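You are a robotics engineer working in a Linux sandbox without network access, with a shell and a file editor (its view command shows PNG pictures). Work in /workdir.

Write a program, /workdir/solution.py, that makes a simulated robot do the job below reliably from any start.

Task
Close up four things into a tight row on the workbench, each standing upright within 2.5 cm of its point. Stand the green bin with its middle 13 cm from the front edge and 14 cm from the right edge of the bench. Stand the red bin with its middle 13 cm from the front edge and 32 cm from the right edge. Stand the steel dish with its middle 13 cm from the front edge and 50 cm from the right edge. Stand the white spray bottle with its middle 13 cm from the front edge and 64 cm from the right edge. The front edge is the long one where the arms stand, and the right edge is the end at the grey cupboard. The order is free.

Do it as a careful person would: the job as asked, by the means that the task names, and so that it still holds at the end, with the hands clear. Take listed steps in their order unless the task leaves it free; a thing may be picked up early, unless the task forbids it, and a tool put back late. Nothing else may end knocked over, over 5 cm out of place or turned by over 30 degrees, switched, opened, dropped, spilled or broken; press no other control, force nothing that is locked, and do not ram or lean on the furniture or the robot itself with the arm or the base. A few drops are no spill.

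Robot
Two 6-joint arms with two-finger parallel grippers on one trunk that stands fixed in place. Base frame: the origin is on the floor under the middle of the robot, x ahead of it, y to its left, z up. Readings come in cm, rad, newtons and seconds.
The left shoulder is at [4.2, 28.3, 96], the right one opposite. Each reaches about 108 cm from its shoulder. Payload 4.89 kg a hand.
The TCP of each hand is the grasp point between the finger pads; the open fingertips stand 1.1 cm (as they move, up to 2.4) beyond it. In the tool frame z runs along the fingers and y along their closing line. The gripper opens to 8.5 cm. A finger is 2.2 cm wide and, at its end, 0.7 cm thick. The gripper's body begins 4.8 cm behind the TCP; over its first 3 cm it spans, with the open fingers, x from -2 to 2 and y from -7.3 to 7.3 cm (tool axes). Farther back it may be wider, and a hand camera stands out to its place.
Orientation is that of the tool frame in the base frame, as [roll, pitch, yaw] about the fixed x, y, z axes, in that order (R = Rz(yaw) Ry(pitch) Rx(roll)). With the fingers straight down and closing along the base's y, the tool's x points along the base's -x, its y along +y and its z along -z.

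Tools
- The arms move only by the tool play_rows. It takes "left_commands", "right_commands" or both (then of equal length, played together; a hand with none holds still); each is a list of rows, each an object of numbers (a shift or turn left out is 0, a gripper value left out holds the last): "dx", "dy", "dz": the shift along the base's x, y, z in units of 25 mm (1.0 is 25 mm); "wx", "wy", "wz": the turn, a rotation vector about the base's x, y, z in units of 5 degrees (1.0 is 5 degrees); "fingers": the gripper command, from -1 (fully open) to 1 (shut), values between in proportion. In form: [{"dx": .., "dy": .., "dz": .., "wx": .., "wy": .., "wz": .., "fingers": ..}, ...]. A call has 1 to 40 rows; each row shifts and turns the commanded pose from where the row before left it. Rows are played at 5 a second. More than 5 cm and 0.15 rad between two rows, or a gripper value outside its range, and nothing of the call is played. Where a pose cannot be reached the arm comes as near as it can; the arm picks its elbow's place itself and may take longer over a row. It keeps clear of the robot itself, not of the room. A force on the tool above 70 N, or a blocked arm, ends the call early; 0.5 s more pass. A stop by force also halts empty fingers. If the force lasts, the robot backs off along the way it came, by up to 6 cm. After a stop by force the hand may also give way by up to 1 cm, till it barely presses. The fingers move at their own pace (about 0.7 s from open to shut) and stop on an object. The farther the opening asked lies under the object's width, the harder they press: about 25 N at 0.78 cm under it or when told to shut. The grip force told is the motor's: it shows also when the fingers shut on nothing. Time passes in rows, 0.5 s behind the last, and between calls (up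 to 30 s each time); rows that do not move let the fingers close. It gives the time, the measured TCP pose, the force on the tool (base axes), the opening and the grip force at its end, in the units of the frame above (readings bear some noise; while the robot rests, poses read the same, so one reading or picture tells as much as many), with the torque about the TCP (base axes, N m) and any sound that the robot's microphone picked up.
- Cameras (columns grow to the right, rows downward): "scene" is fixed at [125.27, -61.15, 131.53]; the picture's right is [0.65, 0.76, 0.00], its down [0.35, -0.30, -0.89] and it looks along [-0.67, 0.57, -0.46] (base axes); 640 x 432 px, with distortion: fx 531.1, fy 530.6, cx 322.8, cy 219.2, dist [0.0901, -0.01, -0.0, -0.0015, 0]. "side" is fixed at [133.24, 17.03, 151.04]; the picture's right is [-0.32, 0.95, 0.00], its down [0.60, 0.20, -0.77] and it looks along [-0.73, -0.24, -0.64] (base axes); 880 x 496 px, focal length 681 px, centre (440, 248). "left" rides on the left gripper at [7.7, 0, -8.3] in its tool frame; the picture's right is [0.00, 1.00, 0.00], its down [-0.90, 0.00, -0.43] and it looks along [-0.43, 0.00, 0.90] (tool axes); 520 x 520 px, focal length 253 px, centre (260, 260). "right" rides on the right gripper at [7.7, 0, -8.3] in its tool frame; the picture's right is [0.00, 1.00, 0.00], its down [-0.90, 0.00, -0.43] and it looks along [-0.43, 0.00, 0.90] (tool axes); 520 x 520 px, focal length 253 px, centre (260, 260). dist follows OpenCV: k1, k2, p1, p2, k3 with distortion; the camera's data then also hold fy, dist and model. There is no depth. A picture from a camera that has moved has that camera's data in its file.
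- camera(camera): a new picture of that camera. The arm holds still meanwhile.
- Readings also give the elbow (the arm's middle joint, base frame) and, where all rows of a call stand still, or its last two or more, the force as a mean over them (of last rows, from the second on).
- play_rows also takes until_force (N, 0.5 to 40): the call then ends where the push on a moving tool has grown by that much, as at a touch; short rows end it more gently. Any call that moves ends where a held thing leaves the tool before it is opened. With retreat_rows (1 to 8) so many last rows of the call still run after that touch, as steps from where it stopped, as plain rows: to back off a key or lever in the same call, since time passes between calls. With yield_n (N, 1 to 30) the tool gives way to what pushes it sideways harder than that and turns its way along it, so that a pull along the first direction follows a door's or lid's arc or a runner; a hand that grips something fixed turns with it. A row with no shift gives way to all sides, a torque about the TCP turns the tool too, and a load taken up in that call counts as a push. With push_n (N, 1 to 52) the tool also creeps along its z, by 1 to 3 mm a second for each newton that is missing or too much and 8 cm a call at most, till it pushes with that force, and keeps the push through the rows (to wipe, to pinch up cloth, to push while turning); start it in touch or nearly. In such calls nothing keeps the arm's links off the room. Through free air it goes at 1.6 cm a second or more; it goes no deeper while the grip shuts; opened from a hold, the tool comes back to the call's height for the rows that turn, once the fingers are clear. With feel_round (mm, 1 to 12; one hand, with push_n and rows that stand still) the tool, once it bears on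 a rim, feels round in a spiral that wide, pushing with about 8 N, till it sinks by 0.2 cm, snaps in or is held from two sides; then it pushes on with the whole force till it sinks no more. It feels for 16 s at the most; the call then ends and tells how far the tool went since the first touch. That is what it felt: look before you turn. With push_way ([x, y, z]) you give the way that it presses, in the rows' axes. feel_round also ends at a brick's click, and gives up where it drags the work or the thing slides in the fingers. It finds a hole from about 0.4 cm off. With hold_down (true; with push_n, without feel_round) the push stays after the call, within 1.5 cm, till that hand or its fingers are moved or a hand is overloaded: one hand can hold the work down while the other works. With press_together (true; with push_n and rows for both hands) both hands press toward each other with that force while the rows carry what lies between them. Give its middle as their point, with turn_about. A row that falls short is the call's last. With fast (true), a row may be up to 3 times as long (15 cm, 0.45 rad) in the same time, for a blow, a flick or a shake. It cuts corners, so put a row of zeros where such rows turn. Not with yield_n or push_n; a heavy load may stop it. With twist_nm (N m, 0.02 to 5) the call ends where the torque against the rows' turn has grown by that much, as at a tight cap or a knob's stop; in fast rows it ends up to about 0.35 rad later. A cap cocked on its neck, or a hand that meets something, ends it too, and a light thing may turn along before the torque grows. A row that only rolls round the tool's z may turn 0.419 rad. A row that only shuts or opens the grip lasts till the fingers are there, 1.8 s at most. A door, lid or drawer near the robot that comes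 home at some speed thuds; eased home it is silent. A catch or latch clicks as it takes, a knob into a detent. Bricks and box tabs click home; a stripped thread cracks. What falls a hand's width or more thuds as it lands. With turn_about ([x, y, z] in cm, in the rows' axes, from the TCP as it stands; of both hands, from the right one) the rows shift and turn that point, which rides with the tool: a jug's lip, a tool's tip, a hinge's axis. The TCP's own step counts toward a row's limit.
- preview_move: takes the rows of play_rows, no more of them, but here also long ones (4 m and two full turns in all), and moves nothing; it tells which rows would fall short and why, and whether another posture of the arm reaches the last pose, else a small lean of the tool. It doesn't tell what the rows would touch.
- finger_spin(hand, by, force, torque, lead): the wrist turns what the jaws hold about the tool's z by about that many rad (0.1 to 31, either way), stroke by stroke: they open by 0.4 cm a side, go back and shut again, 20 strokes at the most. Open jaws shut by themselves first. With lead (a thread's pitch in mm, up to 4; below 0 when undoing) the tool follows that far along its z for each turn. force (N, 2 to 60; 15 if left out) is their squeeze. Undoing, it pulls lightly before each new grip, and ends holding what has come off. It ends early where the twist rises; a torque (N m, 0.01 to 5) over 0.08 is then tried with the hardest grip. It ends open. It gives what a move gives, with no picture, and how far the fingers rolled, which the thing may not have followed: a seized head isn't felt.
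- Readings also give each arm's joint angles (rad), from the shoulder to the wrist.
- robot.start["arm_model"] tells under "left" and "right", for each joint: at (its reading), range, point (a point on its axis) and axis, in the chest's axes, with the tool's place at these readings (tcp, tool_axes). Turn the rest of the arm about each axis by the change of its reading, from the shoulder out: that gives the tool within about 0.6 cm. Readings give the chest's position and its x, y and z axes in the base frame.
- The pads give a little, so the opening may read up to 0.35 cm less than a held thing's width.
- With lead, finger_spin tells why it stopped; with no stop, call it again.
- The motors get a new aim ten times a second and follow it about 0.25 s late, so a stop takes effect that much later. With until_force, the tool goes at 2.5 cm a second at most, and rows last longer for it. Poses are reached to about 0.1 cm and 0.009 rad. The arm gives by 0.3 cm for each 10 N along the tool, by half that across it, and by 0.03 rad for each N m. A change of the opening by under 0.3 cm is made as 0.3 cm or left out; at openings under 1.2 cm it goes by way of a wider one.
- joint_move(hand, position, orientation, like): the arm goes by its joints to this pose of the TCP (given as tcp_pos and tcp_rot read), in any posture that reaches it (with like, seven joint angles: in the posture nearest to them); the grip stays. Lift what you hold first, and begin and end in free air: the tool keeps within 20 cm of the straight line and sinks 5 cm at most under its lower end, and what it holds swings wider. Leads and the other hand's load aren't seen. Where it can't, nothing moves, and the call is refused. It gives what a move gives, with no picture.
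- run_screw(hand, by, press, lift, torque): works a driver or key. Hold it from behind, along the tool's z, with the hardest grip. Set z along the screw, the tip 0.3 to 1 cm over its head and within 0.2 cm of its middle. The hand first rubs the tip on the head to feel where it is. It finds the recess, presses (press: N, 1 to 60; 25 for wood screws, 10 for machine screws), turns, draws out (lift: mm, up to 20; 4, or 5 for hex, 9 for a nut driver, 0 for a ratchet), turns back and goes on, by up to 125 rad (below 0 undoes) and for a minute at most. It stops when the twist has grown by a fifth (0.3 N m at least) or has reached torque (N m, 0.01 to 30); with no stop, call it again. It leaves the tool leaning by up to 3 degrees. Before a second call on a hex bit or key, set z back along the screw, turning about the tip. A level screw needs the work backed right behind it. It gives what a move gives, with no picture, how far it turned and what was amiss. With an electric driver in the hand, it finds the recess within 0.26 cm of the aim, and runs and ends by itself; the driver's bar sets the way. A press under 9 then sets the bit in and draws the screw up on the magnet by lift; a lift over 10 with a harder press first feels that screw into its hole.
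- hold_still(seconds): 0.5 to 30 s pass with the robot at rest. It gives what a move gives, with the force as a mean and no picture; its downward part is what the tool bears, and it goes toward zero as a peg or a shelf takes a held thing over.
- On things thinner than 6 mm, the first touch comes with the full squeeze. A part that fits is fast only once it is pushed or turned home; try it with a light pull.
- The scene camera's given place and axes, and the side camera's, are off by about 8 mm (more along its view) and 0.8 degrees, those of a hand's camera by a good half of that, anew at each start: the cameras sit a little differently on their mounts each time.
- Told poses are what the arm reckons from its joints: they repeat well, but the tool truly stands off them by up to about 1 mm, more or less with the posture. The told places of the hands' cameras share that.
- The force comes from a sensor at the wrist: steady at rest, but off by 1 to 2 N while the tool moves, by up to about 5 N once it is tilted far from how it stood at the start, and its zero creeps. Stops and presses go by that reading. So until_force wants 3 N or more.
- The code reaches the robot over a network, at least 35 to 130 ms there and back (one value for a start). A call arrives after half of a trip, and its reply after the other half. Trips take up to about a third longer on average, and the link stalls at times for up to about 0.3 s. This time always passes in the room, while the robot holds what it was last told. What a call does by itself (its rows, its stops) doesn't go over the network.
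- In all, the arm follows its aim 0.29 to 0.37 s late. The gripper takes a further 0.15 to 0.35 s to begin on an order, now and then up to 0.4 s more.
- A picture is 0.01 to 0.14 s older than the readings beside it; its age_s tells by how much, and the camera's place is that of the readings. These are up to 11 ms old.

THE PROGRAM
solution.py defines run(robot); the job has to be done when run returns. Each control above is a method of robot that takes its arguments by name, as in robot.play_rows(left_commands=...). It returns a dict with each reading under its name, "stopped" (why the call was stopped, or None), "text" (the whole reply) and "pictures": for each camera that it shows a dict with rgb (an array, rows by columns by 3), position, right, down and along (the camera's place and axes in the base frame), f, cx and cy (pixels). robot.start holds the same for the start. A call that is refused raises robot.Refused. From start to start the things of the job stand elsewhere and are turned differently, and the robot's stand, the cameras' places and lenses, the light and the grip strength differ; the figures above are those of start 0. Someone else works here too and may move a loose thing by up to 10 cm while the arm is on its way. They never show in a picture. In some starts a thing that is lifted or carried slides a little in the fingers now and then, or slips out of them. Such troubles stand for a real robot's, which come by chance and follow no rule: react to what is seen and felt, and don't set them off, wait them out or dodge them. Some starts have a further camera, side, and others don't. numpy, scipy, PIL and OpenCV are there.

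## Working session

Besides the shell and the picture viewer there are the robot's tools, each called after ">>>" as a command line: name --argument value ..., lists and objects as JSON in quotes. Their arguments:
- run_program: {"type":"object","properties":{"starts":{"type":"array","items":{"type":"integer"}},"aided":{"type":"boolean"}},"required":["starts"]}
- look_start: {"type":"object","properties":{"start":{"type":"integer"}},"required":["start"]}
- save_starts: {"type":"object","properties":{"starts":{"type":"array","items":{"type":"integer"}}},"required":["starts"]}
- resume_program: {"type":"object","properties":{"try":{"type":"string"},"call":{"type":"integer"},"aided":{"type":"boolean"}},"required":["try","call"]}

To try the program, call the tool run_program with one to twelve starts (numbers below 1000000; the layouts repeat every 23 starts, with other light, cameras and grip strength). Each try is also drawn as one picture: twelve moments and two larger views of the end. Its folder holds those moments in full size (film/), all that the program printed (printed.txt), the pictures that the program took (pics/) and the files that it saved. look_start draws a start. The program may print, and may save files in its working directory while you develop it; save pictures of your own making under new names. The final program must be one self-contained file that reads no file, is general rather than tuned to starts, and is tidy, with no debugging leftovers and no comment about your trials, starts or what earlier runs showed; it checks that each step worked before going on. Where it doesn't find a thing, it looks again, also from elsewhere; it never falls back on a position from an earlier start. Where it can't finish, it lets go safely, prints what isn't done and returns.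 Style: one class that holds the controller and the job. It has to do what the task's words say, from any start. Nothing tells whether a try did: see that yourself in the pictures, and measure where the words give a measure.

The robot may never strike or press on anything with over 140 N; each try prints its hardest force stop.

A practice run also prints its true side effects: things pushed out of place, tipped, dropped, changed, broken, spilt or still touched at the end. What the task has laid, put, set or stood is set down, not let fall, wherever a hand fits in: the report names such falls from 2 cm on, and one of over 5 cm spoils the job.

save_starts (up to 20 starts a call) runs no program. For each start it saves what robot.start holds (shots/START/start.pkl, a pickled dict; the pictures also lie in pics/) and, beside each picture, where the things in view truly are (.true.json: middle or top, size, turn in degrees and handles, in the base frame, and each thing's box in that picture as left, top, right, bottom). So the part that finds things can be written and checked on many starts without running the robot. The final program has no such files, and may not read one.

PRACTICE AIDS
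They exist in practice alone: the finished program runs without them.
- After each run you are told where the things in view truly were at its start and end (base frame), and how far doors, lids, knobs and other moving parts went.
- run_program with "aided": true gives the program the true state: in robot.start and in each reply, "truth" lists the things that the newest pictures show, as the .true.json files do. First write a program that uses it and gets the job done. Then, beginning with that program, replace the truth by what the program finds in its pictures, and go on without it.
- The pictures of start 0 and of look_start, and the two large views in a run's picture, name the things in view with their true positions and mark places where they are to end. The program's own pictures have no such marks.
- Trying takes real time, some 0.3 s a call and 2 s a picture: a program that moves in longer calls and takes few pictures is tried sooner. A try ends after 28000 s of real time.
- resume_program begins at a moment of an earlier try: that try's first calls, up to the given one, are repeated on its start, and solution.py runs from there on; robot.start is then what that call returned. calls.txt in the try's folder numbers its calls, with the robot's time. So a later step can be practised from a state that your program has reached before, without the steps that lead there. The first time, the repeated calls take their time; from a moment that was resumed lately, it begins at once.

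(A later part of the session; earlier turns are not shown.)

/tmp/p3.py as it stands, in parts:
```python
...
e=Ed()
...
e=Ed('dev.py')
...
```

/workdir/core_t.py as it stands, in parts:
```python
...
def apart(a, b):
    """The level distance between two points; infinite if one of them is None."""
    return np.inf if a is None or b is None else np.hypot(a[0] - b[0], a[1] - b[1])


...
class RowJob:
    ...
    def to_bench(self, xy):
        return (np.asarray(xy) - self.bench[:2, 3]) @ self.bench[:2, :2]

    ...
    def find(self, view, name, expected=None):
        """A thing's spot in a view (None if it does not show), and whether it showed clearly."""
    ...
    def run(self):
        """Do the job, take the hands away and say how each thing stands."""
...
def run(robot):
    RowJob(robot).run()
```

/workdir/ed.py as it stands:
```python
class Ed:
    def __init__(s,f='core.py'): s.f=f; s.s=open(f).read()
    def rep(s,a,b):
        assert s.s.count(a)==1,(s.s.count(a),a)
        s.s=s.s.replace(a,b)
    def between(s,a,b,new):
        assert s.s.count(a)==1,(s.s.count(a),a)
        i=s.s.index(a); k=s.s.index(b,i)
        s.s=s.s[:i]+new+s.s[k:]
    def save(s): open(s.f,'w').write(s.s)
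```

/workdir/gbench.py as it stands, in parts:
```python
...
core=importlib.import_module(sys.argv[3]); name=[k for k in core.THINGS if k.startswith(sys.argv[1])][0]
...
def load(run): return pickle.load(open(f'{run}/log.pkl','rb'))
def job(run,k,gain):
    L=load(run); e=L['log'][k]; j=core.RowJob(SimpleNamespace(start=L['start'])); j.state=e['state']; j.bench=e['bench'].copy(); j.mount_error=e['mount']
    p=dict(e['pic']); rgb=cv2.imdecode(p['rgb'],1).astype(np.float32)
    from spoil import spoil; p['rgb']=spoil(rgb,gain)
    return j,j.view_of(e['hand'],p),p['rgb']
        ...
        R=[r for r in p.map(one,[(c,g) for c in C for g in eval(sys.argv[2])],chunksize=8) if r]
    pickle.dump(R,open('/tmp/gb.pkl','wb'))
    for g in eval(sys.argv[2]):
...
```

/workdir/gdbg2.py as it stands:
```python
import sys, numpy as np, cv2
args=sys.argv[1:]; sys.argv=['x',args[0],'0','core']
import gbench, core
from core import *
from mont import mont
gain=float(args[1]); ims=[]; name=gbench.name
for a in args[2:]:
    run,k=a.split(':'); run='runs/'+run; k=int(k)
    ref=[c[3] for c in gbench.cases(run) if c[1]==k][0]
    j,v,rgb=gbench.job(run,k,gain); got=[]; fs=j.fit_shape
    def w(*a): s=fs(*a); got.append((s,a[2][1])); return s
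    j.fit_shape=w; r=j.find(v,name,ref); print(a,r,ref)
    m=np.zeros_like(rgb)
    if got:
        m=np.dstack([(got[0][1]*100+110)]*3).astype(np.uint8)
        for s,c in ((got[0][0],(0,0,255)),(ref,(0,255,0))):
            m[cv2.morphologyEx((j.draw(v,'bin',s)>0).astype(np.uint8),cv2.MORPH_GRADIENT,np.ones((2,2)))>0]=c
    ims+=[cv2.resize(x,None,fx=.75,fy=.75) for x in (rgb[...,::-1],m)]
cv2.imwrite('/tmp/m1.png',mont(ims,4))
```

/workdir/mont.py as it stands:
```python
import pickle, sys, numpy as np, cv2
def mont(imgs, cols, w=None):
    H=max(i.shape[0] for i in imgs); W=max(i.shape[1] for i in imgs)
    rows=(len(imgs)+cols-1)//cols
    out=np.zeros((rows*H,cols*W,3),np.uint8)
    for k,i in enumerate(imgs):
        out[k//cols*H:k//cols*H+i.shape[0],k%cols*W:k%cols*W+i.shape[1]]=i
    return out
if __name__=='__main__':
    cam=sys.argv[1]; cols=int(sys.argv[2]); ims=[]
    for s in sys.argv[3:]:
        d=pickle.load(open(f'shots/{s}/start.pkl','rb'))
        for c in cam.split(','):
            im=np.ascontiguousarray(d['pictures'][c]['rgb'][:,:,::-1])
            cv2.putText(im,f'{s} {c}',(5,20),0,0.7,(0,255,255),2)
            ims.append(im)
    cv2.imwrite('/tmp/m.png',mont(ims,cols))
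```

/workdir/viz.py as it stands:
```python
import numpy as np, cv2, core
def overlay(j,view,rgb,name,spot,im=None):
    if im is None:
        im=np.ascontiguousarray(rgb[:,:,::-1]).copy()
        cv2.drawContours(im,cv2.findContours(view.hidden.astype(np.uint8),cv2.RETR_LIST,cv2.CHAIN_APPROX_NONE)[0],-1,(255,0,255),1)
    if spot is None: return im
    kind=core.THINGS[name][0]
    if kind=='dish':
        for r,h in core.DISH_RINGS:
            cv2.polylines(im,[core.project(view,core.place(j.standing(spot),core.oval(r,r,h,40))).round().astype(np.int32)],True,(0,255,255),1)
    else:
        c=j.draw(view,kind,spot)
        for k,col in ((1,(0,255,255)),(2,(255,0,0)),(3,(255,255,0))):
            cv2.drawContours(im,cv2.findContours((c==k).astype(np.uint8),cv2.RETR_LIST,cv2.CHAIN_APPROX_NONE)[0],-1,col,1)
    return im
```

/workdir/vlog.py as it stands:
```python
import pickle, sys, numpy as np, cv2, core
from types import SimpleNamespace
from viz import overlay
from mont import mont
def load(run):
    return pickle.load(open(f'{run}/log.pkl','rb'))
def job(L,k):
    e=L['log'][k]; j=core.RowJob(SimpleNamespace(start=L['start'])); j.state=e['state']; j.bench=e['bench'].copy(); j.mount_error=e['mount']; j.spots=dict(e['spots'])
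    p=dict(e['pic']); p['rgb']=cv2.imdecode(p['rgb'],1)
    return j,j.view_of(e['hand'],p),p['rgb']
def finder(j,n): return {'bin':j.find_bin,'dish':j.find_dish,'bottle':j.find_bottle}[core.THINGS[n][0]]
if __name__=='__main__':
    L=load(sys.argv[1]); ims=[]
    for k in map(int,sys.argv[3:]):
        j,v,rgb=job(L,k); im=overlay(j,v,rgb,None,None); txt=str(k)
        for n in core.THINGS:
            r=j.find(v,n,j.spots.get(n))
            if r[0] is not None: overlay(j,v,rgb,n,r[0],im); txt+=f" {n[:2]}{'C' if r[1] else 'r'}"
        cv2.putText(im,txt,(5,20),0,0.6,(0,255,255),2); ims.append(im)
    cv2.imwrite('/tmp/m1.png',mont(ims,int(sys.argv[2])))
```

```bash
cat /tmp/gb_all.txt | cut -c1-260
```

```text
== st
g=1.0 confirm  n=50 found=50 clear=50 err50/95/max=[ 0.    0.08 22.12] yaw95/max=[0. 0.] clear>1cm=1 found>3cm=1
      [('014_start46', 67, 22.1, True)]
g=1.0 hover    n=11 found=11 clear=11 err50/95/max=[0.26 0.56 0.61] yaw95/max=[0. 0.] clear>1cm=0 found>3cm=0
g=1.0 grasp    n=11 found=11 clear=11 err50/95/max=[0.29 0.55 0.67] yaw95/max=[0. 0.] clear>1cm=0 found>3cm=0
g=1.0 other    n=98 found=58 clear=55 err50/95/max=[ 0.25  0.83 60.66] yaw95/max=[0. 0.] clear>1cm=1 found>3cm=1
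g=1.5 confirm  n=42 found=42 clear=41 err50/95/max=[0.   0.21 0.3 ] yaw95/max=[0. 0.] clear>1cm=0 found>3cm=0
      [('014_start42', 26, 0.2, False)]
g=1.5 hover    n=11 found=11 clear=11 err50/95/max=[0.24 0.49 0.52] yaw95/max=[0. 0.] clear>1cm=0 found>3cm=0
g=1.5 grasp    n=11 found=11 clear=11 err50/95/max=[0.36 0.49 0.49] yaw95/max=[0. 0.] clear>1cm=0 found>3cm=0
g=1.5 other    n=93 found=52 clear=48 err50/95/max=[0.23 0.72 0.85] yaw95/max=[0. 0.] clear>1cm=0 found>3cm=0
g=warm confirm  n=42 found=42 clear=40 err50/95/max=[0.   0.64 0.67] yaw95/max=[0. 0.] clear>1cm=0 found>3cm=0
      [('021_start50', 24, 0.4, False), ('021_start50', 26, 0.6, False)]
g=warm hover    n=11 found=11 clear=11 err50/95/max=[0.26 0.5  0.52] yaw95/max=[0. 0.] clear>1cm=0 found>3cm=0
g=warm grasp    n=11 found=11 clear=10 err50/95/max=[0.36 1.02 1.42] yaw95/max=[0. 0.] clear>1cm=0 found>3cm=0
      [('014_start42', 34, 1.4, False)]
g=warm other    n=93 found=52 clear=42 err50/95/max=[ 0.41  1.06 60.66] yaw95/max=[0. 0.] clear>1cm=1 found>3cm=1
g=cold confirm  n=42 found=42 clear=42 err50/95/max=[0.   0.33 0.45] yaw95/max=[0. 0.] clear>1cm=0 found>3cm=0
g=cold hover    n=11 found=11 clear=11 err50/95/max=[0.26 0.59 0.61] yaw95/max=[0. 0.] clear>1cm=0 found>3cm=0
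g=cold grasp    n=11 found=11 clear=11 err50/95/max=[0.29 0.55 0.67] yaw95/max=[0. 0.] clear>1cm=0 found>3cm=0
g=cold other    n=93 found=52 clear=48 err50/95/max=[0.3  0.83 0.85] yaw95/max=[0. 0.] clear>1cm=0 found>3cm=0
g=green confirm  n=42 found=42 clear=42 err50/95/max=[0.   0.15 0.45] yaw95/max=[0. 0.] clear>1cm=0 found>3cm=0
g=green hover    n=11 found=11 clear=11 err50/95/max=[0.34 0.68 0.79] yaw95/max=[0. 0.] clear>1cm=0 found>3cm=0
g=green grasp    n=11 found=11 clear=11 err50/95/max=[0.29 0.58 0.67] yaw95/max=[0. 0.] clear>1cm=0 found>3cm=0
g=green other    n=93 found=53 clear=50 err50/95/max=[ 0.3   0.83 60.52] yaw95/max=[0. 0.] clear>1cm=0 found>3cm=1
g=pink confirm  n=42 found=42 clear=42 err50/95/max=[0.   0.44 0.64] yaw95/max=[0. 0.] clear>1cm=0 found>3cm=0
g=pink hover    n=11 found=11 clear=11 err50/95/max=[0.26 0.59 0.61] yaw95/max=[0. 0.] clear>1cm=0 found>3cm=0
g=pink grasp    n=11 found=11 clear=11 err50/95/max=[0.29 0.55 0.67] yaw95/max=[0. 0.] clear>1cm=0 found>3cm=0
g=pink other    n=93 found=53 clear=48 err50/95/max=[ 0.36  0.82 60.66] yaw95/max=[0. 0.] clear>1cm=1 found>3cm=1
g=blur confirm  n=42 found=42 clear=42 err50/95/max=[0.   0.21 0.21] yaw95/max=[0. 0.] clear>1cm=0 found>3cm=0
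g=blur hover    n=11 found=11 clear=11 err50/95/max=[0.28 0.59 0.61] yaw95/max=[0. 0.] clear>1cm=0 found>3cm=0
g=blur grasp    n=11 found=11 clear=11 err50/95/max=[0.3  0.56 0.64] yaw95/max=[0. 0.] clear>1cm=0 found>3cm=0
g=blur other    n=93 found=52 clear=47 err50/95/max=[0.3  0.7  0.98] yaw95/max=[0. 0.] clear>1cm=0 found>3cm=0
g=grain confirm  n=42 found=42 clear=42 err50/95/max=[0.   0.15 0.21] yaw95/max=[0. 0.] clear>1cm=0 found>3cm=0
g=grain hover    n=11 found=11 clear=11 err50/95/max=[0.26 0.59 0.61] yaw95/max=[0. 0.] clear>1cm=0 found>3cm=0
g=grain grasp    n=11 found=11 clear=11 err50/95/max=[0.29 0.55 0.67] yaw95/max=[0. 0.] clear>1cm=0 found>3cm=0
g=grain other    n=93 found=53 clear=49 err50/95/max=[ 0.25  0.7  60.66] yaw95/max=[0. 0.] clear>1cm=0 found>3cm=1
== sp
g=1.0 confirm  n=91 found=91 clear=91 err50/95/max=[0.01 0.26 0.5 ] yaw95/max=[1.2 3.2] clear>1cm=0 found>3cm=0
g=1.0 hover    n=18 found=18 clear=18 err50/95/max=[0.17 0.21 0.24] yaw95/max=[2.  2.2] clear>1cm=0 found>3cm=0
g=1.0 grasp    n=18 found=18 clear=18 err50/95/max=[0.12 0.21 0.23] yaw95/max=[1.5 1.6] clear>1cm=0 found>3cm=0
g=1.0 other    n=103 found=30 clear=6 err50/95/max=[0.33 1.27 1.29] yaw95/max=[3.7 4.5] clear>1cm=0 found>3cm=0
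g=1.5 confirm  n=82 found=71 clear=62 err50/95/max=[0.06 0.15 0.25] yaw95/max=[1.4 2.5] clear>1cm=0 found>3cm=0
      [('021_start58', 19, 0.3, False), ('021_start58', 25, 0.2, False), ('021_start58', 37, 0.0, False), ('021_start58', 38, 0.1, False), ('021_start58', 41, 0.2, False), ('021_start54', 39, 0.0, False), ('021_start54', 42, 0.1, False), ('021_start50', 35, in
g=1.5 hover    n=18 found=14 clear=14 err50/95/max=[0.16 0.31 0.37] yaw95/max=[1.9 1.9] clear>1cm=0 found>3cm=0
      [('021_start54', 43, inf, False), ('013_start26', 40, inf, False), ('013_start26', 56, inf, False), ('013_start26', 61, inf, False)]
g=1.5 grasp    n=18 found=18 clear=18 err50/95/max=[0.12 0.22 0.23] yaw95/max=[1.7 1.9] clear>1cm=0 found>3cm=0
g=1.5 other    n=97 found=18 clear=3 err50/95/max=[0.49 1.14 1.16] yaw95/max=[3.5 3.7] clear>1cm=0 found>3cm=0
g=warm confirm  n=82 found=82 clear=82 err50/95/max=[0.04 0.15 0.18] yaw95/max=[1.  1.1] clear>1cm=0 found>3cm=0
g=warm hover    n=18 found=18 clear=18 err50/95/max=[0.16 0.23 0.24] yaw95/max=[2. 2.] clear>1cm=0 found>3cm=0
g=warm grasp    n=18 found=18 clear=18 err50/95/max=[0.12 0.2  0.23] yaw95/max=[1.  1.1] clear>1cm=0 found>3cm=0
g=warm other    n=97 found=29 clear=4 err50/95/max=[0.3  1.29 1.3 ] yaw95/max=[3.1 4.2] clear>1cm=0 found>3cm=0
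g=cold confirm  n=82 found=82 clear=82 err50/95/max=[0.02 0.09 0.12] yaw95/max=[0.7 1.4] clear>1cm=0 found>3cm=0
g=cold hover    n=18 found=18 clear=18 err50/95/max=[0.16 0.22 0.24] yaw95/max=[2.3 2.6] clear>1cm=0 found>3cm=0
g=cold grasp    n=18 found=18 clear=18 err50/95/max=[0.13 0.21 0.23] yaw95/max=[1.4 1.6] clear>1cm=0 found>3cm=0
g=cold other    n=97 found=26 clear=4 err50/95/max=[0.28 1.25 1.29] yaw95/max=[5.8 6.2] clear>1cm=0 found>3cm=0
g=green confirm  n=82 found=82 clear=82 err50/95/max=[0.03 0.14 0.2 ] yaw95/max=[1.  1.4] clear>1cm=0 found>3cm=0
g=green hover    n=18 found=18 clear=18 err50/95/max=[0.16 0.24 0.24] yaw95/max=[1.8 1.9] clear>1cm=0 found>3cm=0
g=green grasp    n=18 found=18 clear=18 err50/95/max=[0.12 0.21 0.23] yaw95/max=[1.1 1.5] clear>1cm=0 found>3cm=0
g=green other    n=97 found=29 clear=4 err50/95/max=[0.3  1.25 1.29] yaw95/max=[2.7 4.1] clear>1cm=0 found>3cm=0
g=pink confirm  n=82 found=82 clear=82 err50/95/max=[0.02 0.11 0.14] yaw95/max=[0.9 1.4] clear>1cm=0 found>3cm=0
g=pink hover    n=18 found=18 clear=18 err50/95/max=[0.17 0.22 0.25] yaw95/max=[2.  2.1] clear>1cm=0 found>3cm=0
g=pink grasp    n=18 found=18 clear=18 err50/95/max=[0.12 0.21 0.24] yaw95/max=[1.4 1.4] clear>1cm=0 found>3cm=0
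g=pink other    n=97 found=26 clear=4 err50/95/max=[0.29 1.23 1.24] yaw95/max=[3.8 6.1] clear>1cm=0 found>3cm=0
g=blur confirm  n=82 found=82 clear=82 err50/95/max=[0.02 0.09 0.13] yaw95/max=[0.8 1.4] clear>1cm=0 found>3cm=0
g=blur hover    n=18 found=18 clear=18 err50/95/max=[0.17 0.24 0.24] yaw95/max=[2.7 2.9] clear>1cm=0 found>3cm=0
g=blur grasp    n=18 found=18 clear=18 err50/95/max=[0.12 0.21 0.24] yaw95/max=[1.6 1.6] clear>1cm=0 found>3cm=0
g=blur other    n=97 found=26 clear=4 err50/95/max=[0.28 1.26 1.31] yaw95/max=[3.8 3.9] clear>1cm=0 found>3cm=0
g=grain confirm  n=82 found=82 clear=82 err50/95/max=[0.02 0.1  0.14] yaw95/max=[0.8 1.4] clear>1cm=0 found>3cm=0
g=grain hover    n=18 found=18 clear=18 err50/95/max=[0.17 0.21 0.23] yaw95/max=[2.  2.9] clear>1cm=0 found>3cm=0
g=grain grasp    n=18 found=18 clear=18 err50/95/max=[0.11 0.21 0.23] yaw95/max=[1.2 1.3] clear>1cm=0 found>3cm=0
g=grain other    n=97 found=26 clear=4 err50/95/max=[0.3  1.26 1.28] yaw95/max=[3.  3.7] clear>1cm=0 found>3cm=0
== gr
g=1.0 confirm  n=62 found=62 clear=62 err50/95/max=[0.01 0.07 0.1 ] yaw95/max=[0.3 0.4] clear>1cm=0 found>3cm=0
g=1.0 hover    n=13 found=13 clear=13 err50/95/max=[0.19 0.32 0.36] yaw95/max=[0.9 1. ] clear>1cm=0 found>3cm=0
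g=1.0 grasp    n=13 found=13 clear=13 err50/95/max=[0.25 0.41 0.46] yaw95/max=[0.7 0.7] clear>1cm=0 found>3cm=0
g=1.0 other    n=91 found=45 clear=20 err50/95/max=[ 0.34  6.76 11.24] yaw95/max=[ 4.3 12.2] clear>1cm=0 found>3cm=12
g=1.5 confirm  n=62 found=62 clear=61 err50/95/max=[0.09 0.21 0.41] yaw95/max=[0.5 0.8] clear>1cm=0 found>3cm=0
      [('013_start26', 16, 0.1, False)]
g=1.5 hover    n=13 found=12 clear=12 err50/95/max=[0.22 0.4  0.45] yaw95/max=[1.2 1.4] clear>1cm=0 found>3cm=0
      [('021_start50', 15, inf, False)]
g=1.5 grasp    n=13 found=13 clear=12 err50/95/max=[0.31 3.49 3.81] yaw95/max=[11.5 26. ] clear>1cm=1 found>3cm=2
      [('021_start50', 16, 3.8, False)]
g=1.5 other    n=84 found=44 clear=19 err50/95/max=[ 0.36  6.75 11.38] yaw95/max=[ 5.5 12.4] clear>1cm=0 found>3cm=13
g=warm confirm  n=62 found=62 clear=62 err50/95/max=[0.05 0.15 0.18] yaw95/max=[0.5 0.8] clear>1cm=0 found>3cm=0
g=warm hover    n=13 found=13 clear=13 err50/95/max=[0.17 0.41 0.41] yaw95/max=[0.7 0.9] clear>1cm=0 found>3cm=0
g=warm grasp    n=13 found=13 clear=13 err50/95/max=[0.27 0.52 0.72] yaw95/max=[0.7 0.7] clear>1cm=0 found>3cm=0
g=warm other    n=84 found=44 clear=19 err50/95/max=[ 0.36  9.77 11.37] yaw95/max=[11.9 18.4] clear>1cm=0 found>3cm=14
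g=cold confirm  n=62 found=62 clear=62 err50/95/max=[0.07 0.16 0.26] yaw95/max=[0.4 0.6] clear>1cm=0 found>3cm=0
g=cold hover    n=13 found=13 clear=12 err50/95/max=[0.2  2.49 5.53] yaw95/max=[13.5 32.2] clear>1cm=0 found>3cm=1
      [('021_start50', 15, 5.5, False)]
g=cold grasp    n=13 found=13 clear=13 err50/95/max=[0.23 1.17 2.39] yaw95/max=[1.2 1.2] clear>1cm=1 found>3cm=0
g=cold other    n=84 found=45 clear=21 err50/95/max=[ 0.37  6.61 11.21] yaw95/max=[ 7.3 12.5] clear>1cm=0 found>3cm=10
g=green confirm  n=62 found=62 clear=62 err50/95/max=[0.09 0.16 0.18] yaw95/max=[0.5 0.8] clear>1cm=0 found>3cm=0
g=green hover    n=13 found=13 clear=13 err50/95/max=[0.19 0.36 0.38] yaw95/max=[0.6 0.6] clear>1cm=0 found>3cm=0
g=green grasp    n=13 found=13 clear=13 err50/95/max=[0.27 1.93 4.14] yaw95/max=[0.7 0.8] clear>1cm=1 found>3cm=1
g=green other    n=84 found=46 clear=22 err50/95/max=[ 0.31  6.95 11.32] yaw95/max=[ 7.8 12.7] clear>1cm=0 found>3cm=10
g=pink confirm  n=62 found=62 clear=62 err50/95/max=[0.07 0.19 0.31] yaw95/max=[0.5 0.8] clear>1cm=0 found>3cm=0
g=pink hover    n=13 found=12 clear=12 err50/95/max=[0.25 0.42 0.54] yaw95/max=[1.1 1.1] clear>1cm=0 found>3cm=0
      [('021_start50', 15, inf, False)]
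g=pink grasp    n=13 found=13 clear=11 err50/95/max=[0.27 5.19 5.71] yaw95/max=[36.4 38.7] clear>1cm=1 found>3cm=3
      [('021_start50', 16, 4.8, False), ('013_start34', 15, 5.7, False)]
g=pink other    n=84 found=42 clear=19 err50/95/max=[ 0.45  7.66 11.31] yaw95/max=[12.1 19.6] clear>1cm=2 found>3cm=13
g=blur confirm  n=62 found=62 clear=62 err50/95/max=[0.03 0.09 0.12] yaw95/max=[0.3 0.8] clear>1cm=0 found>3cm=0
g=blur hover    n=13 found=13 clear=13 err50/95/max=[0.17 0.32 0.34] yaw95/max=[0.9 1. ] clear>1cm=0 found>3cm=0
g=blur grasp    n=13 found=13 clear=13 err50/95/max=[0.25 0.36 0.37] yaw95/max=[0.9 0.9] clear>1cm=0 found>3cm=0
g=blur other    n=84 found=44 clear=19 err50/95/max=[ 0.35  9.24 11.33] yaw95/max=[ 7.1 89.7] clear>1cm=0 found>3cm=13
g=grain confirm  n=62 found=62 clear=62 err50/95/max=[0.02 0.07 0.21] yaw95/max=[0.4 0.7] clear>1cm=0 found>3cm=0
g=grain hover    n=13 found=13 clear=13 err50/95/max=[0.2  0.32 0.35] yaw95/max=[0.9 1. ] clear>1cm=0 found>3cm=0
g=grain grasp    n=13 found=13 clear=13 err50/95/max=[0.26 1.84 4.04] yaw95/max=[0.9 0.9] clear>1cm=1 found>3cm=1
g=grain other    n=84 found=45 clear=20 err50/95/max=[ 0.35 10.   13.28] yaw95/max=[ 5.2 82.7] clear>1cm=0 found>3cm=13
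== re
g=1.0 confirm  n=49 found=49 clear=49 err50/95/max=[0.01 0.05 0.55] yaw95/max=[0.1 0.7] clear>1cm=0 found>3cm=0
g=1.0 hover    n=12 found=12 clear=12 err50/95/max=[0.21 0.67 1.07] yaw95/max=[0.8 0.9] clear>1cm=1 found>3cm=0
g=1.0 grasp    n=12 found=12 clear=12 err50/95/max=[0.23 2.03 2.25] yaw95/max=[1.1 1.2] clear>1cm=3 found>3cm=0
g=1.0 other    n=106 found=91 clear=58 err50/95/max=[0.35 0.81 3.48] yaw95/max=[0.9 5.1] clear>1cm=0 found>3cm=1
g=1.5 confirm  n=49 found=48 clear=46 err50/95/max=[0.08 0.37 0.8 ] yaw95/max=[0.7 1.1] clear>1cm=0 found>3cm=0
      [('013_start26', 10, 0.4, False), ('013_start26', 25, 0.3, False), ('013_start26', 44, inf, False)]
g=1.5 hover    n=12 found=12 clear=12 err50/95/max=[0.21 0.43 0.43] yaw95/max=[1. 1.] clear>1cm=0 found>3cm=0
g=1.5 grasp    n=12 found=12 clear=12 err50/95/max=[0.23 0.93 1.6 ] yaw95/max=[1.1 1.1] clear>1cm=1 found>3cm=0
g=1.5 other    n=99 found=76 clear=44 err50/95/max=[0.44 1.92 4.77] yaw95/max=[1.1 6.1] clear>1cm=1 found>3cm=4
g=warm confirm  n=49 found=49 clear=49 err50/95/max=[0.04 0.13 0.62] yaw95/max=[0.7 0.9] clear>1cm=0 found>3cm=0
g=warm hover    n=12 found=12 clear=12 err50/95/max=[0.22 0.67 1.1 ] yaw95/max=[0.9 1. ] clear>1cm=1 found>3cm=0
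g=warm grasp    n=12 found=12 clear=12 err50/95/max=[0.23 1.57 2.36] yaw95/max=[2.  3.1] clear>1cm=1 found>3cm=0
g=warm other    n=99 found=84 clear=54 err50/95/max=[0.36 0.82 4.81] yaw95/max=[1.1 5.3] clear>1cm=0 found>3cm=1
g=cold confirm  n=49 found=49 clear=46 err50/95/max=[0.05 0.27 1.57] yaw95/max=[0.6 1. ] clear>1cm=0 found>3cm=0
      [('013_start26', 10, 0.1, False), ('013_start26', 25, 0.7, False), ('013_start26', 44, 1.6, False)]
g=cold hover    n=12 found=12 clear=12 err50/95/max=[0.18 0.42 0.51] yaw95/max=[1.  1.1] clear>1cm=0 found>3cm=0
g=cold grasp    n=12 found=12 clear=12 err50/95/max=[0.22 3.01 4.43] yaw95/max=[40.8 89.3] clear>1cm=2 found>3cm=1
g=cold other    n=99 found=79 clear=46 err50/95/max=[0.41 1.06 2.68] yaw95/max=[1.2 4.7] clear>1cm=0 found>3cm=0
g=green confirm  n=49 found=49 clear=46 err50/95/max=[0.04 0.18 1.61] yaw95/max=[0.4 1.3] clear>1cm=0 found>3cm=0
      [('013_start26', 10, 0.2, False), ('013_start26', 25, 0.8, False), ('013_start26', 44, 1.6, False)]
g=green hover    n=12 found=12 clear=12 err50/95/max=[0.21 0.38 0.49] yaw95/max=[1. 1.] clear>1cm=0 found>3cm=0
g=green grasp    n=12 found=12 clear=12 err50/95/max=[0.21 2.54 4.45] yaw95/max=[40.8 89.3] clear>1cm=1 found>3cm=1
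g=green other    n=99 found=80 clear=48 err50/95/max=[0.4  1.06 4.82] yaw95/max=[1.  4.5] clear>1cm=1 found>3cm=2
g=pink confirm  n=49 found=49 clear=48 err50/95/max=[0.05 0.14 0.63] yaw95/max=[0.6 0.9] clear>1cm=0 found>3cm=0
      [('021_start58', 11, 0.1, False)]
g=pink hover    n=12 found=12 clear=12 err50/95/max=[0.23 0.68 1.12] yaw95/max=[0.8 1. ] clear>1cm=1 found>3cm=0
g=pink grasp    n=12 found=12 clear=12 err50/95/max=[0.23 2.57 3.26] yaw95/max=[1.1 1.3] clear>1cm=3 found>3cm=1
g=pink other    n=99 found=84 clear=52 err50/95/max=[0.32 0.86 2.35] yaw95/max=[1.3 4.1] clear>1cm=0 found>3cm=0
g=blur confirm  n=49 found=49 clear=49 err50/95/max=[0.03 0.11 0.39] yaw95/max=[0.3 0.9] clear>1cm=0 found>3cm=0
g=blur hover    n=12 found=12 clear=12 err50/95/max=[0.24 0.67 1.07] yaw95/max=[0.9 0.9] clear>1cm=1 found>3cm=0
g=blur grasp    n=12 found=12 clear=12 err50/95/max=[0.23 1.76 2.35] yaw95/max=[1.1 1.2] clear>1cm=3 found>3cm=0
g=blur other    n=99 found=84 clear=54 err50/95/max=[0.37 0.85 3.64] yaw95/max=[1.2 5.5] clear>1cm=0 found>3cm=1
g=grain confirm  n=49 found=49 clear=49 err50/95/max=[0.01 0.06 0.38] yaw95/max=[0.2 0.7] clear>1cm=0 found>3cm=0
g=grain hover    n=12 found=12 clear=12 err50/95/max=[0.22 0.66 1.07] yaw95/max=[0.7 0.8] clear>1cm=1 found>3cm=0
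g=grain grasp    n=12 found=12 clear=12 err50/95/max=[0.23 3.49 4.41] yaw95/max=[40.8 89.3] clear>1cm=3 found>3cm=1
g=grain other    n=99 found=84 clear=54 err50/95/max=[0.35 0.81 3.82] yaw95/max=[1.  5.1] clear>1cm=0 found>3cm=1
```

```bash
cd /workdir; cat > dfp.py <<'EOF'
import sys, glob, numpy as np, cv2
sys.argv=['x','st','0','core']
import gbench, core
from multiprocessing import Pool
def one(run):
    out=[]; L=gbench.load(run)['log']
    for k in range(5,len(L)):
        if L[k]['hand']!='left' or L[k]['state']['left_tcp_pos'][2]<110 or L[k]['state']['left_tcp_pos'][1]<15: continue
        if k>14 and k%3: continue
        j,v,_=gbench.job(run,k,1.0); j.bench=L[12]['bench']
        refs=[e['spots']['steel dish'] for e in L if 'steel dish' in e['spots']]
        s,c=j.find(v,'steel dish')
        if s is not None and min(core.apart(s,r) for r in refs)>3: out.append((run,k,np.round(j.to_bench(s[:2]),1),bool(c)))
    return out
if __name__=='__main__':
    runs=[r for r in sorted(glob.glob('runs/0[12]*_start*')) if r>'runs/012' and glob.glob(r+'/log.pkl')]
    with Pool() as p:
        for o in p.imap(one,runs):
            for x in o: print(*x)
EOF
python3 dfp.py; python3 gdbg2.py re 1.0 013_start26:10 013_start26:25 013_start26:44 021_start58:11
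```

```text
013_start26:10 (array([ 75.55983304, -17.2393729 ,   0.306328  ]), np.True_) [ 75.55983304 -17.2393729    0.306328  ]
013_start26:25 (array([ 78.09725061, -24.488668  ,   0.25739692]), np.True_) [ 78.09725061 -24.488668     0.25739692]
013_start26:44 (array([ 78.22022762, -24.29385604,   0.1221925 ]), np.True_) [ 78.21847579 -24.37543687   0.16400188]
021_start58:11 (array([71.64367225,  6.2704966 ,  0.11471792]), np.True_) [71.64367225  6.2704966   0.11471792]
```

View /tmp/m1.png

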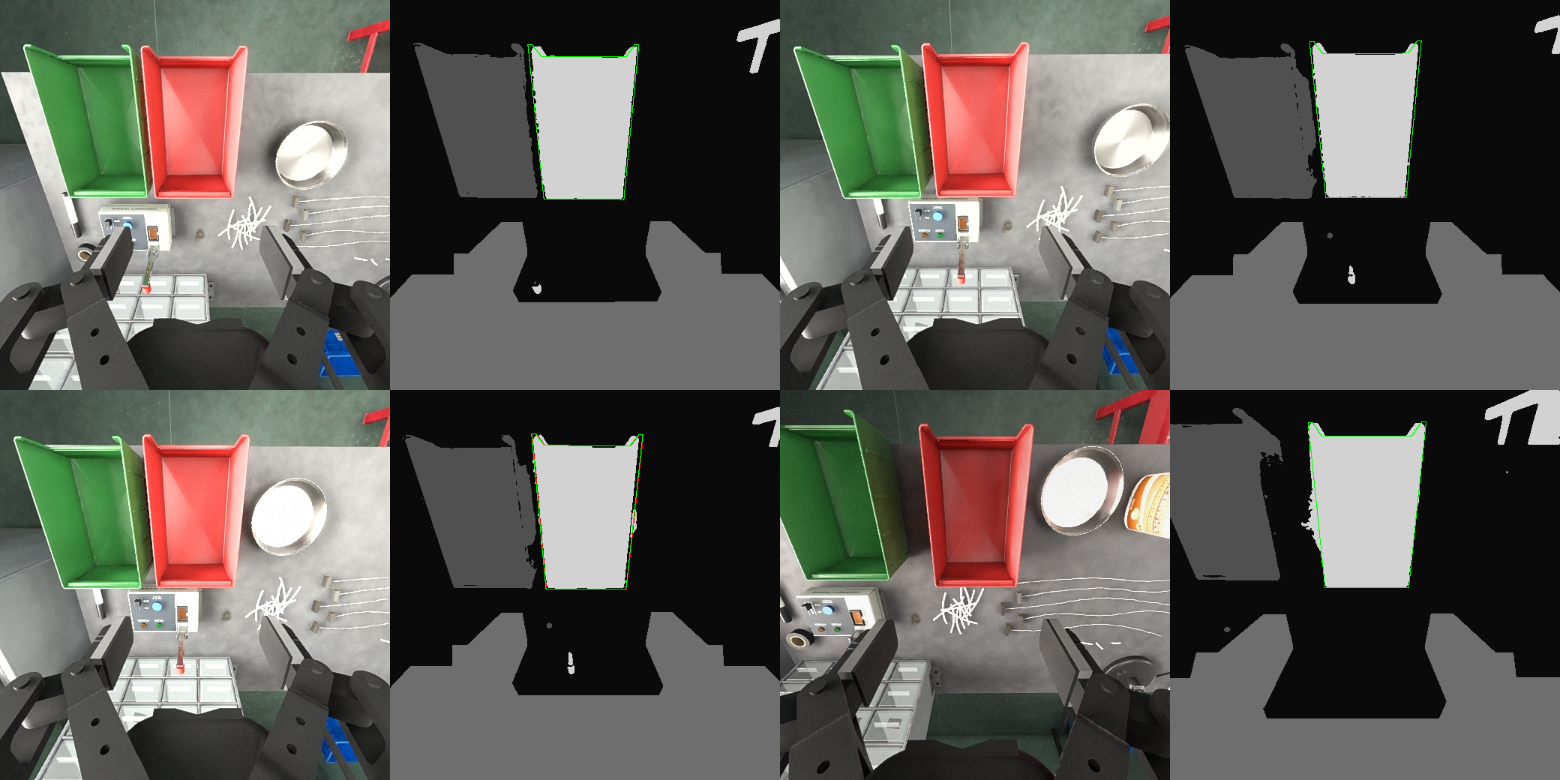

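```bash
cd /workdir; python3 gbench.py st "[1.0]" core_t 4 >/dev/null; python3 - <<'EOF'
import pickle, subprocess
R=pickle.load(open('/tmp/gb.pkl','rb'))
B=[x for x in R if 30<x[4]<1e5]; print(B)
import vlog
for x in B:
    L=vlog.load(x[0]); j,v,rgb=vlog.job(L,x[1]); print(L['log'][x[1]]['hand'],v.position,j.find(v,'steel dish'),[ (k,e['spots'].get('steel dish')) for k,e in enumerate(L['log'])][x[1]-2:x[1]+3])
    subprocess.run(['python3','vlog.py',x[0],'1',str(x[1])])
EOF
```

```text
[('runs/014_start38', 7, 'other', 1.0, np.float64(60.65633180827468), np.float64(0.0), False)]
right [ 63.95080184 -30.27021841 122.26012731] (array([ 95.00080184, -35.67021841,   0.        ]), np.False_) [(5, None), (6, None), (7, None), (8, None), (9, None)]
```

View /tmp/m1.png

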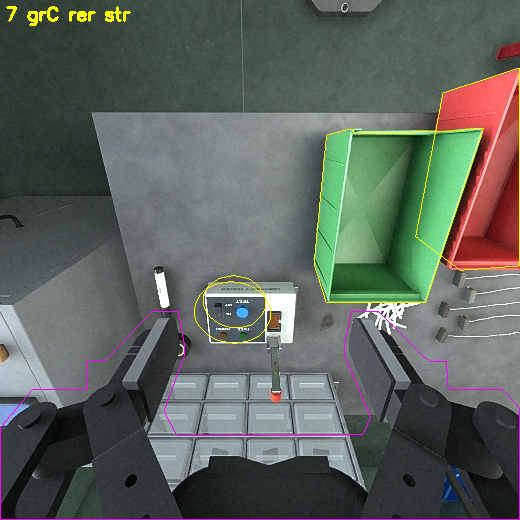

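```bash
cd /workdir; python3 - <<'EOF'
from ed import Ed
e=Ed()
e.rep("WORK_DEPTH = 38.0 ","WORK_DEPTH = 33.0 ")
e.rep("MAX_TRIES = 9            #","MAX_TRIES = 12           #")
e.rep('''"bottle": ((-12.0, -7.0), (-16.0, 0.0), (-8.0, 9.0)),''','''"bottle": ((-12.0, -7.0), (-16.0, 0.0), (-8.0, 9.0), (-9.0, -13.0)),''')
e.rep("bright = bleached | plain & (light > np.median(light[top]) + 0.04)","bright = bleached | (plain & (light > np.median(light[top]) + 0.04))")
e.save()
EOF
awk 'length>100' core.py; python3 -m pyflakes core.py 2>&1 | head; cp core.py core_t.py; for t in sp st; do python3 gbench.py $t "[1.0]" core_t 3 | cut -c1-200; done; python3 mc.py 0 40 2>&1 | tail -5; sed -n 225,345p core.py
```

```text
python3.13: No module named pyflakes
g=1.0 confirm  n=99 found=99 clear=99 err50/95/max=[0.02 0.25 0.5 ] yaw95/max=[1.3 3.2] clear>1cm=0 found>3cm=0
g=1.0 hover    n=17 found=17 clear=17 err50/95/max=[0.16 0.27 0.28] yaw95/max=[1.5 1.8] clear>1cm=0 found>3cm=0
g=1.0 grasp    n=17 found=17 clear=17 err50/95/max=[0.12 0.29 0.32] yaw95/max=[1.6 1.8] clear>1cm=0 found>3cm=0
g=1.0 other    n=133 found=33 clear=5 err50/95/max=[0.34 1.29 1.32] yaw95/max=[3.  5.3] clear>1cm=0 found>3cm=0
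g=1.0 confirm  n=62 found=62 clear=62 err50/95/max=[ 0.    0.09 22.12] yaw95/max=[0. 0.] clear>1cm=2 found>3cm=1
      [('014_start46', 67, 22.1, True)]
g=1.0 hover    n=12 found=12 clear=12 err50/95/max=[0.28 0.49 0.51] yaw95/max=[0. 0.] clear>1cm=0 found>3cm=0
g=1.0 grasp    n=12 found=12 clear=12 err50/95/max=[0.31 0.63 0.66] yaw95/max=[0. 0.] clear>1cm=0 found>3cm=0
g=1.0 other    n=117 found=67 clear=64 err50/95/max=[0.28 0.68 0.78] yaw95/max=[0. 0.] clear>1cm=0 found>3cm=0
7 28 ok ['greenr1.0:3.8', 'red br1.0:3.7', 'steell1.0:3.4', 'sprayl1.0:3.8', 'push steel [21.4 49.9]', 'steelr1.0:0.6'] 
0 34 ok ['greenr1.0:3.8', 'red br1.0:3.7', 'steell1.0:3.3', 'sprayl1.0:3.7', 'push steel [16.7 50. ]', 'steelr1.0:0.8'] 
16 35 ok ['greenr1.0:3.7', 'red br1.0:3.7', 'steell1.0:3.3', 'sprayl1.0:3.7', 'push steel [21.7 50.2]', 'steelr1.0:0.3'] 
4 36 ok ['greenr1.0:3.8', 'red br1.0:3.6', 'steell1.0:3.5', 'sprayl1.0:3.7', 'push steel [18.  51.1]', 'steelr1.0:0.8'] 
14 37 ok ['greenr1.0:3.7', 'red br1.0:3.6', 'steelr1.0:2.9', 'sprayl1.0:3.4', 'push steel [16.5 51.2]', 'steelr1.0:0.9'] 
    # ------------------------------------------------------------------ the arms

    def read_arm(self, hand):
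        """The lengths of an arm, from the robot's own model."""
        model = self.state["arm_model"][hand]
        points, axes = np.array(model["point"]), np.array(model["axis"])

        def in_plane(a, b):
            return np.linalg.norm(np.cross(points[a] - points[b], axes[1]))

        return SimpleNamespace(
            base=points[0] + self.state["chest position"], side=np.sign(points[0][1]),
            offset=abs((points[6] - points[0]) @ axes[1]),
            upper=in_plane(3, 1), fore=in_plane(4, 3),
            wrist=abs((points[6] - points[5]) @ axes[5]),
            hand=abs((points[5] - model["tcp"]) @ axes[6]))

    def arm_points(self, hand, pose):
        """Points along the wrist and the forearm with the tool at a pose; None if out of reach."""
        arm = self.arms[hand]
        centre = pose[:3, 3] - arm.hand * pose[:3, 2]
        span = centre - arm.base
        swing = np.arctan2(span[1], span[0]) + arm.side * np.arcsin(
            min(1.0, arm.offset / np.hypot(*span[:2])))
        across = np.array([-np.sin(swing), np.cos(swing), 0.0])
        ahead = np.cross(pose[:3, 2], across)
        bend = centre - arm.wrist * ahead / np.linalg.norm(ahead)
        outward = arm.side * across
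        wrist = bend + arm.offset * outward
        length = np.linalg.norm(wrist - arm.base)
        if length > 0.975 * (arm.upper + arm.fore):
            return None
        chord = (wrist - arm.base) / length
        along = (arm.upper ** 2 - arm.fore ** 2 + length ** 2) / (2.0 * length)
        over = np.sqrt(arm.upper ** 2 - along ** 2)
        elbow = arm.base + along * chord + over * np.cross(chord, across)
        return np.r_[np.linspace(centre, bend, 3), np.linspace(bend, bend + 18.0 * outward, 7),
                     np.linspace(wrist, elbow, 10)]

    def tcp(self, hand):
        roll, pitch, yaw = np.degrees(self.state[hand + "_tcp_rot"])
        return frame(self.state[hand + "_tcp_pos"], yaw, pitch, roll)

    def play(self, hand, rows, **guard):
        """Play rows; False if the robot stopped before their end."""
        self.state = self.robot.play_rows(**{hand + "_commands": rows}, **guard)
        return not self.state["stopped"]

    def move(self, hand, poses, speed=20.0, **guard):
        """Go in straight lines through poses, easing in and out; False if it ends short."""
        calls, here = [], self.tcp(hand)
        for there in poses:
            shift = there[:3, 3] - here[:3, 3]
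            turn = Rotation.from_matrix(there[:3, :3] @ here[:3, :3].T).as_rotvec(degrees=True)
            length = max(np.linalg.norm(shift) * 5.0 / speed,
                         np.linalg.norm(turn) / min(7.5, 0.6 * speed))
            if length < 0.02:
                continue
            count = min(MAX_ROWS, int(np.ceil(length)) + 2)
            shares = np.minimum(3, np.minimum(np.arange(count) + 1, count - np.arange(count)))
            steps = np.outer(shares / shares.sum(), np.r_[shift / 2.5, turn / 5.0])
            if not calls or len(calls[-1]) + count > MAX_ROWS:
                calls.append([])
            calls[-1] += [dict(zip(ROW_KEYS, step)) for step in steps.tolist()]
            here = there
        played = all(self.play(hand, rows, **guard) for rows in calls)
        return played and np.linalg.norm((self.tcp(hand) - here)[:3, 3]) < 1.0

    def set_opening(self, hand, opening):
        """Bring the fingers to a width."""
        for _ in range(3):
            if abs(self.state[hand + "_gripper_width"] - opening) < 0.35:
                return
            self.play(hand, [{"fingers": 1.0 - 2.0 * opening / OPEN}])

    def load(self, hand):
        """The downward force on the tool at rest."""
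        self.state = self.robot.hold_still(seconds=0.6)
        return -self.state[hand + "_contact_force"][2]

    def overhead(self, hand, pose):
        """A pose over the given one, clear of all on the bench and drawn in to the arm's reach."""
        pose = pose.copy()
        pose[2, 3] = max(pose[2, 3], self.bench[2, 3] + TRAVEL_HEIGHT)
        inward = self.arms[hand].base[:2] - pose[:2, 3]
        for _ in range(100):
            if self.arm_points(hand, pose) is not None:
                break
            pose[:2, 3] += inward / 150.0
        return pose

    def travel(self, hand, pose):
        """Take the empty hand up, and then over the things till it stands above a pose."""
        return self.move(hand, [self.overhead(hand, self.tcp(hand)), self.overhead(hand, pose)])

    def park(self, hand):
        """Hold a hand high, off the bench and out of the other's way."""
        arm = self.arms[hand]
        rest = (arm.base[0] + 42.0, arm.base[1] + 6.0 * arm.side, self.bench[2, 3] + 38.0)
        if np.linalg.norm(self.tcp(hand)[:3, 3] - rest) > 2.0:
            self.travel(hand, frame(rest) @ FINGERS_DOWN)

    def use(self, hand):
        """Make room for a hand."""
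        self.park(HANDS[1 - HANDS.index(hand)])

    # ------------------------------------------------------------------ the cameras

    def view_of(self, hand, picture):
        """A picture of a hand's camera, with the camera's true place and measures of colour.

        The measures are logarithms: of the brightness, and of green over red and over blue.
        Where the picture is clipped, colours are pale: they keep only a share of their strength.
        """
        tool = self.tcp(hand)
        logs = np.log(picture["rgb"].astype(np.float32) + DARK)
        view = SimpleNamespace(
            tool=tool, opening=self.state[hand + "_gripper_width"],
            position=picture["position"] + tool[:3, :3] @ self.mount_error[hand],
            axes=np.array([picture["right"], picture["down"], picture["along"]]),
            focal=picture["f"], centre=np.array([picture["cx"], picture["cy"]]) - 0.5,
```

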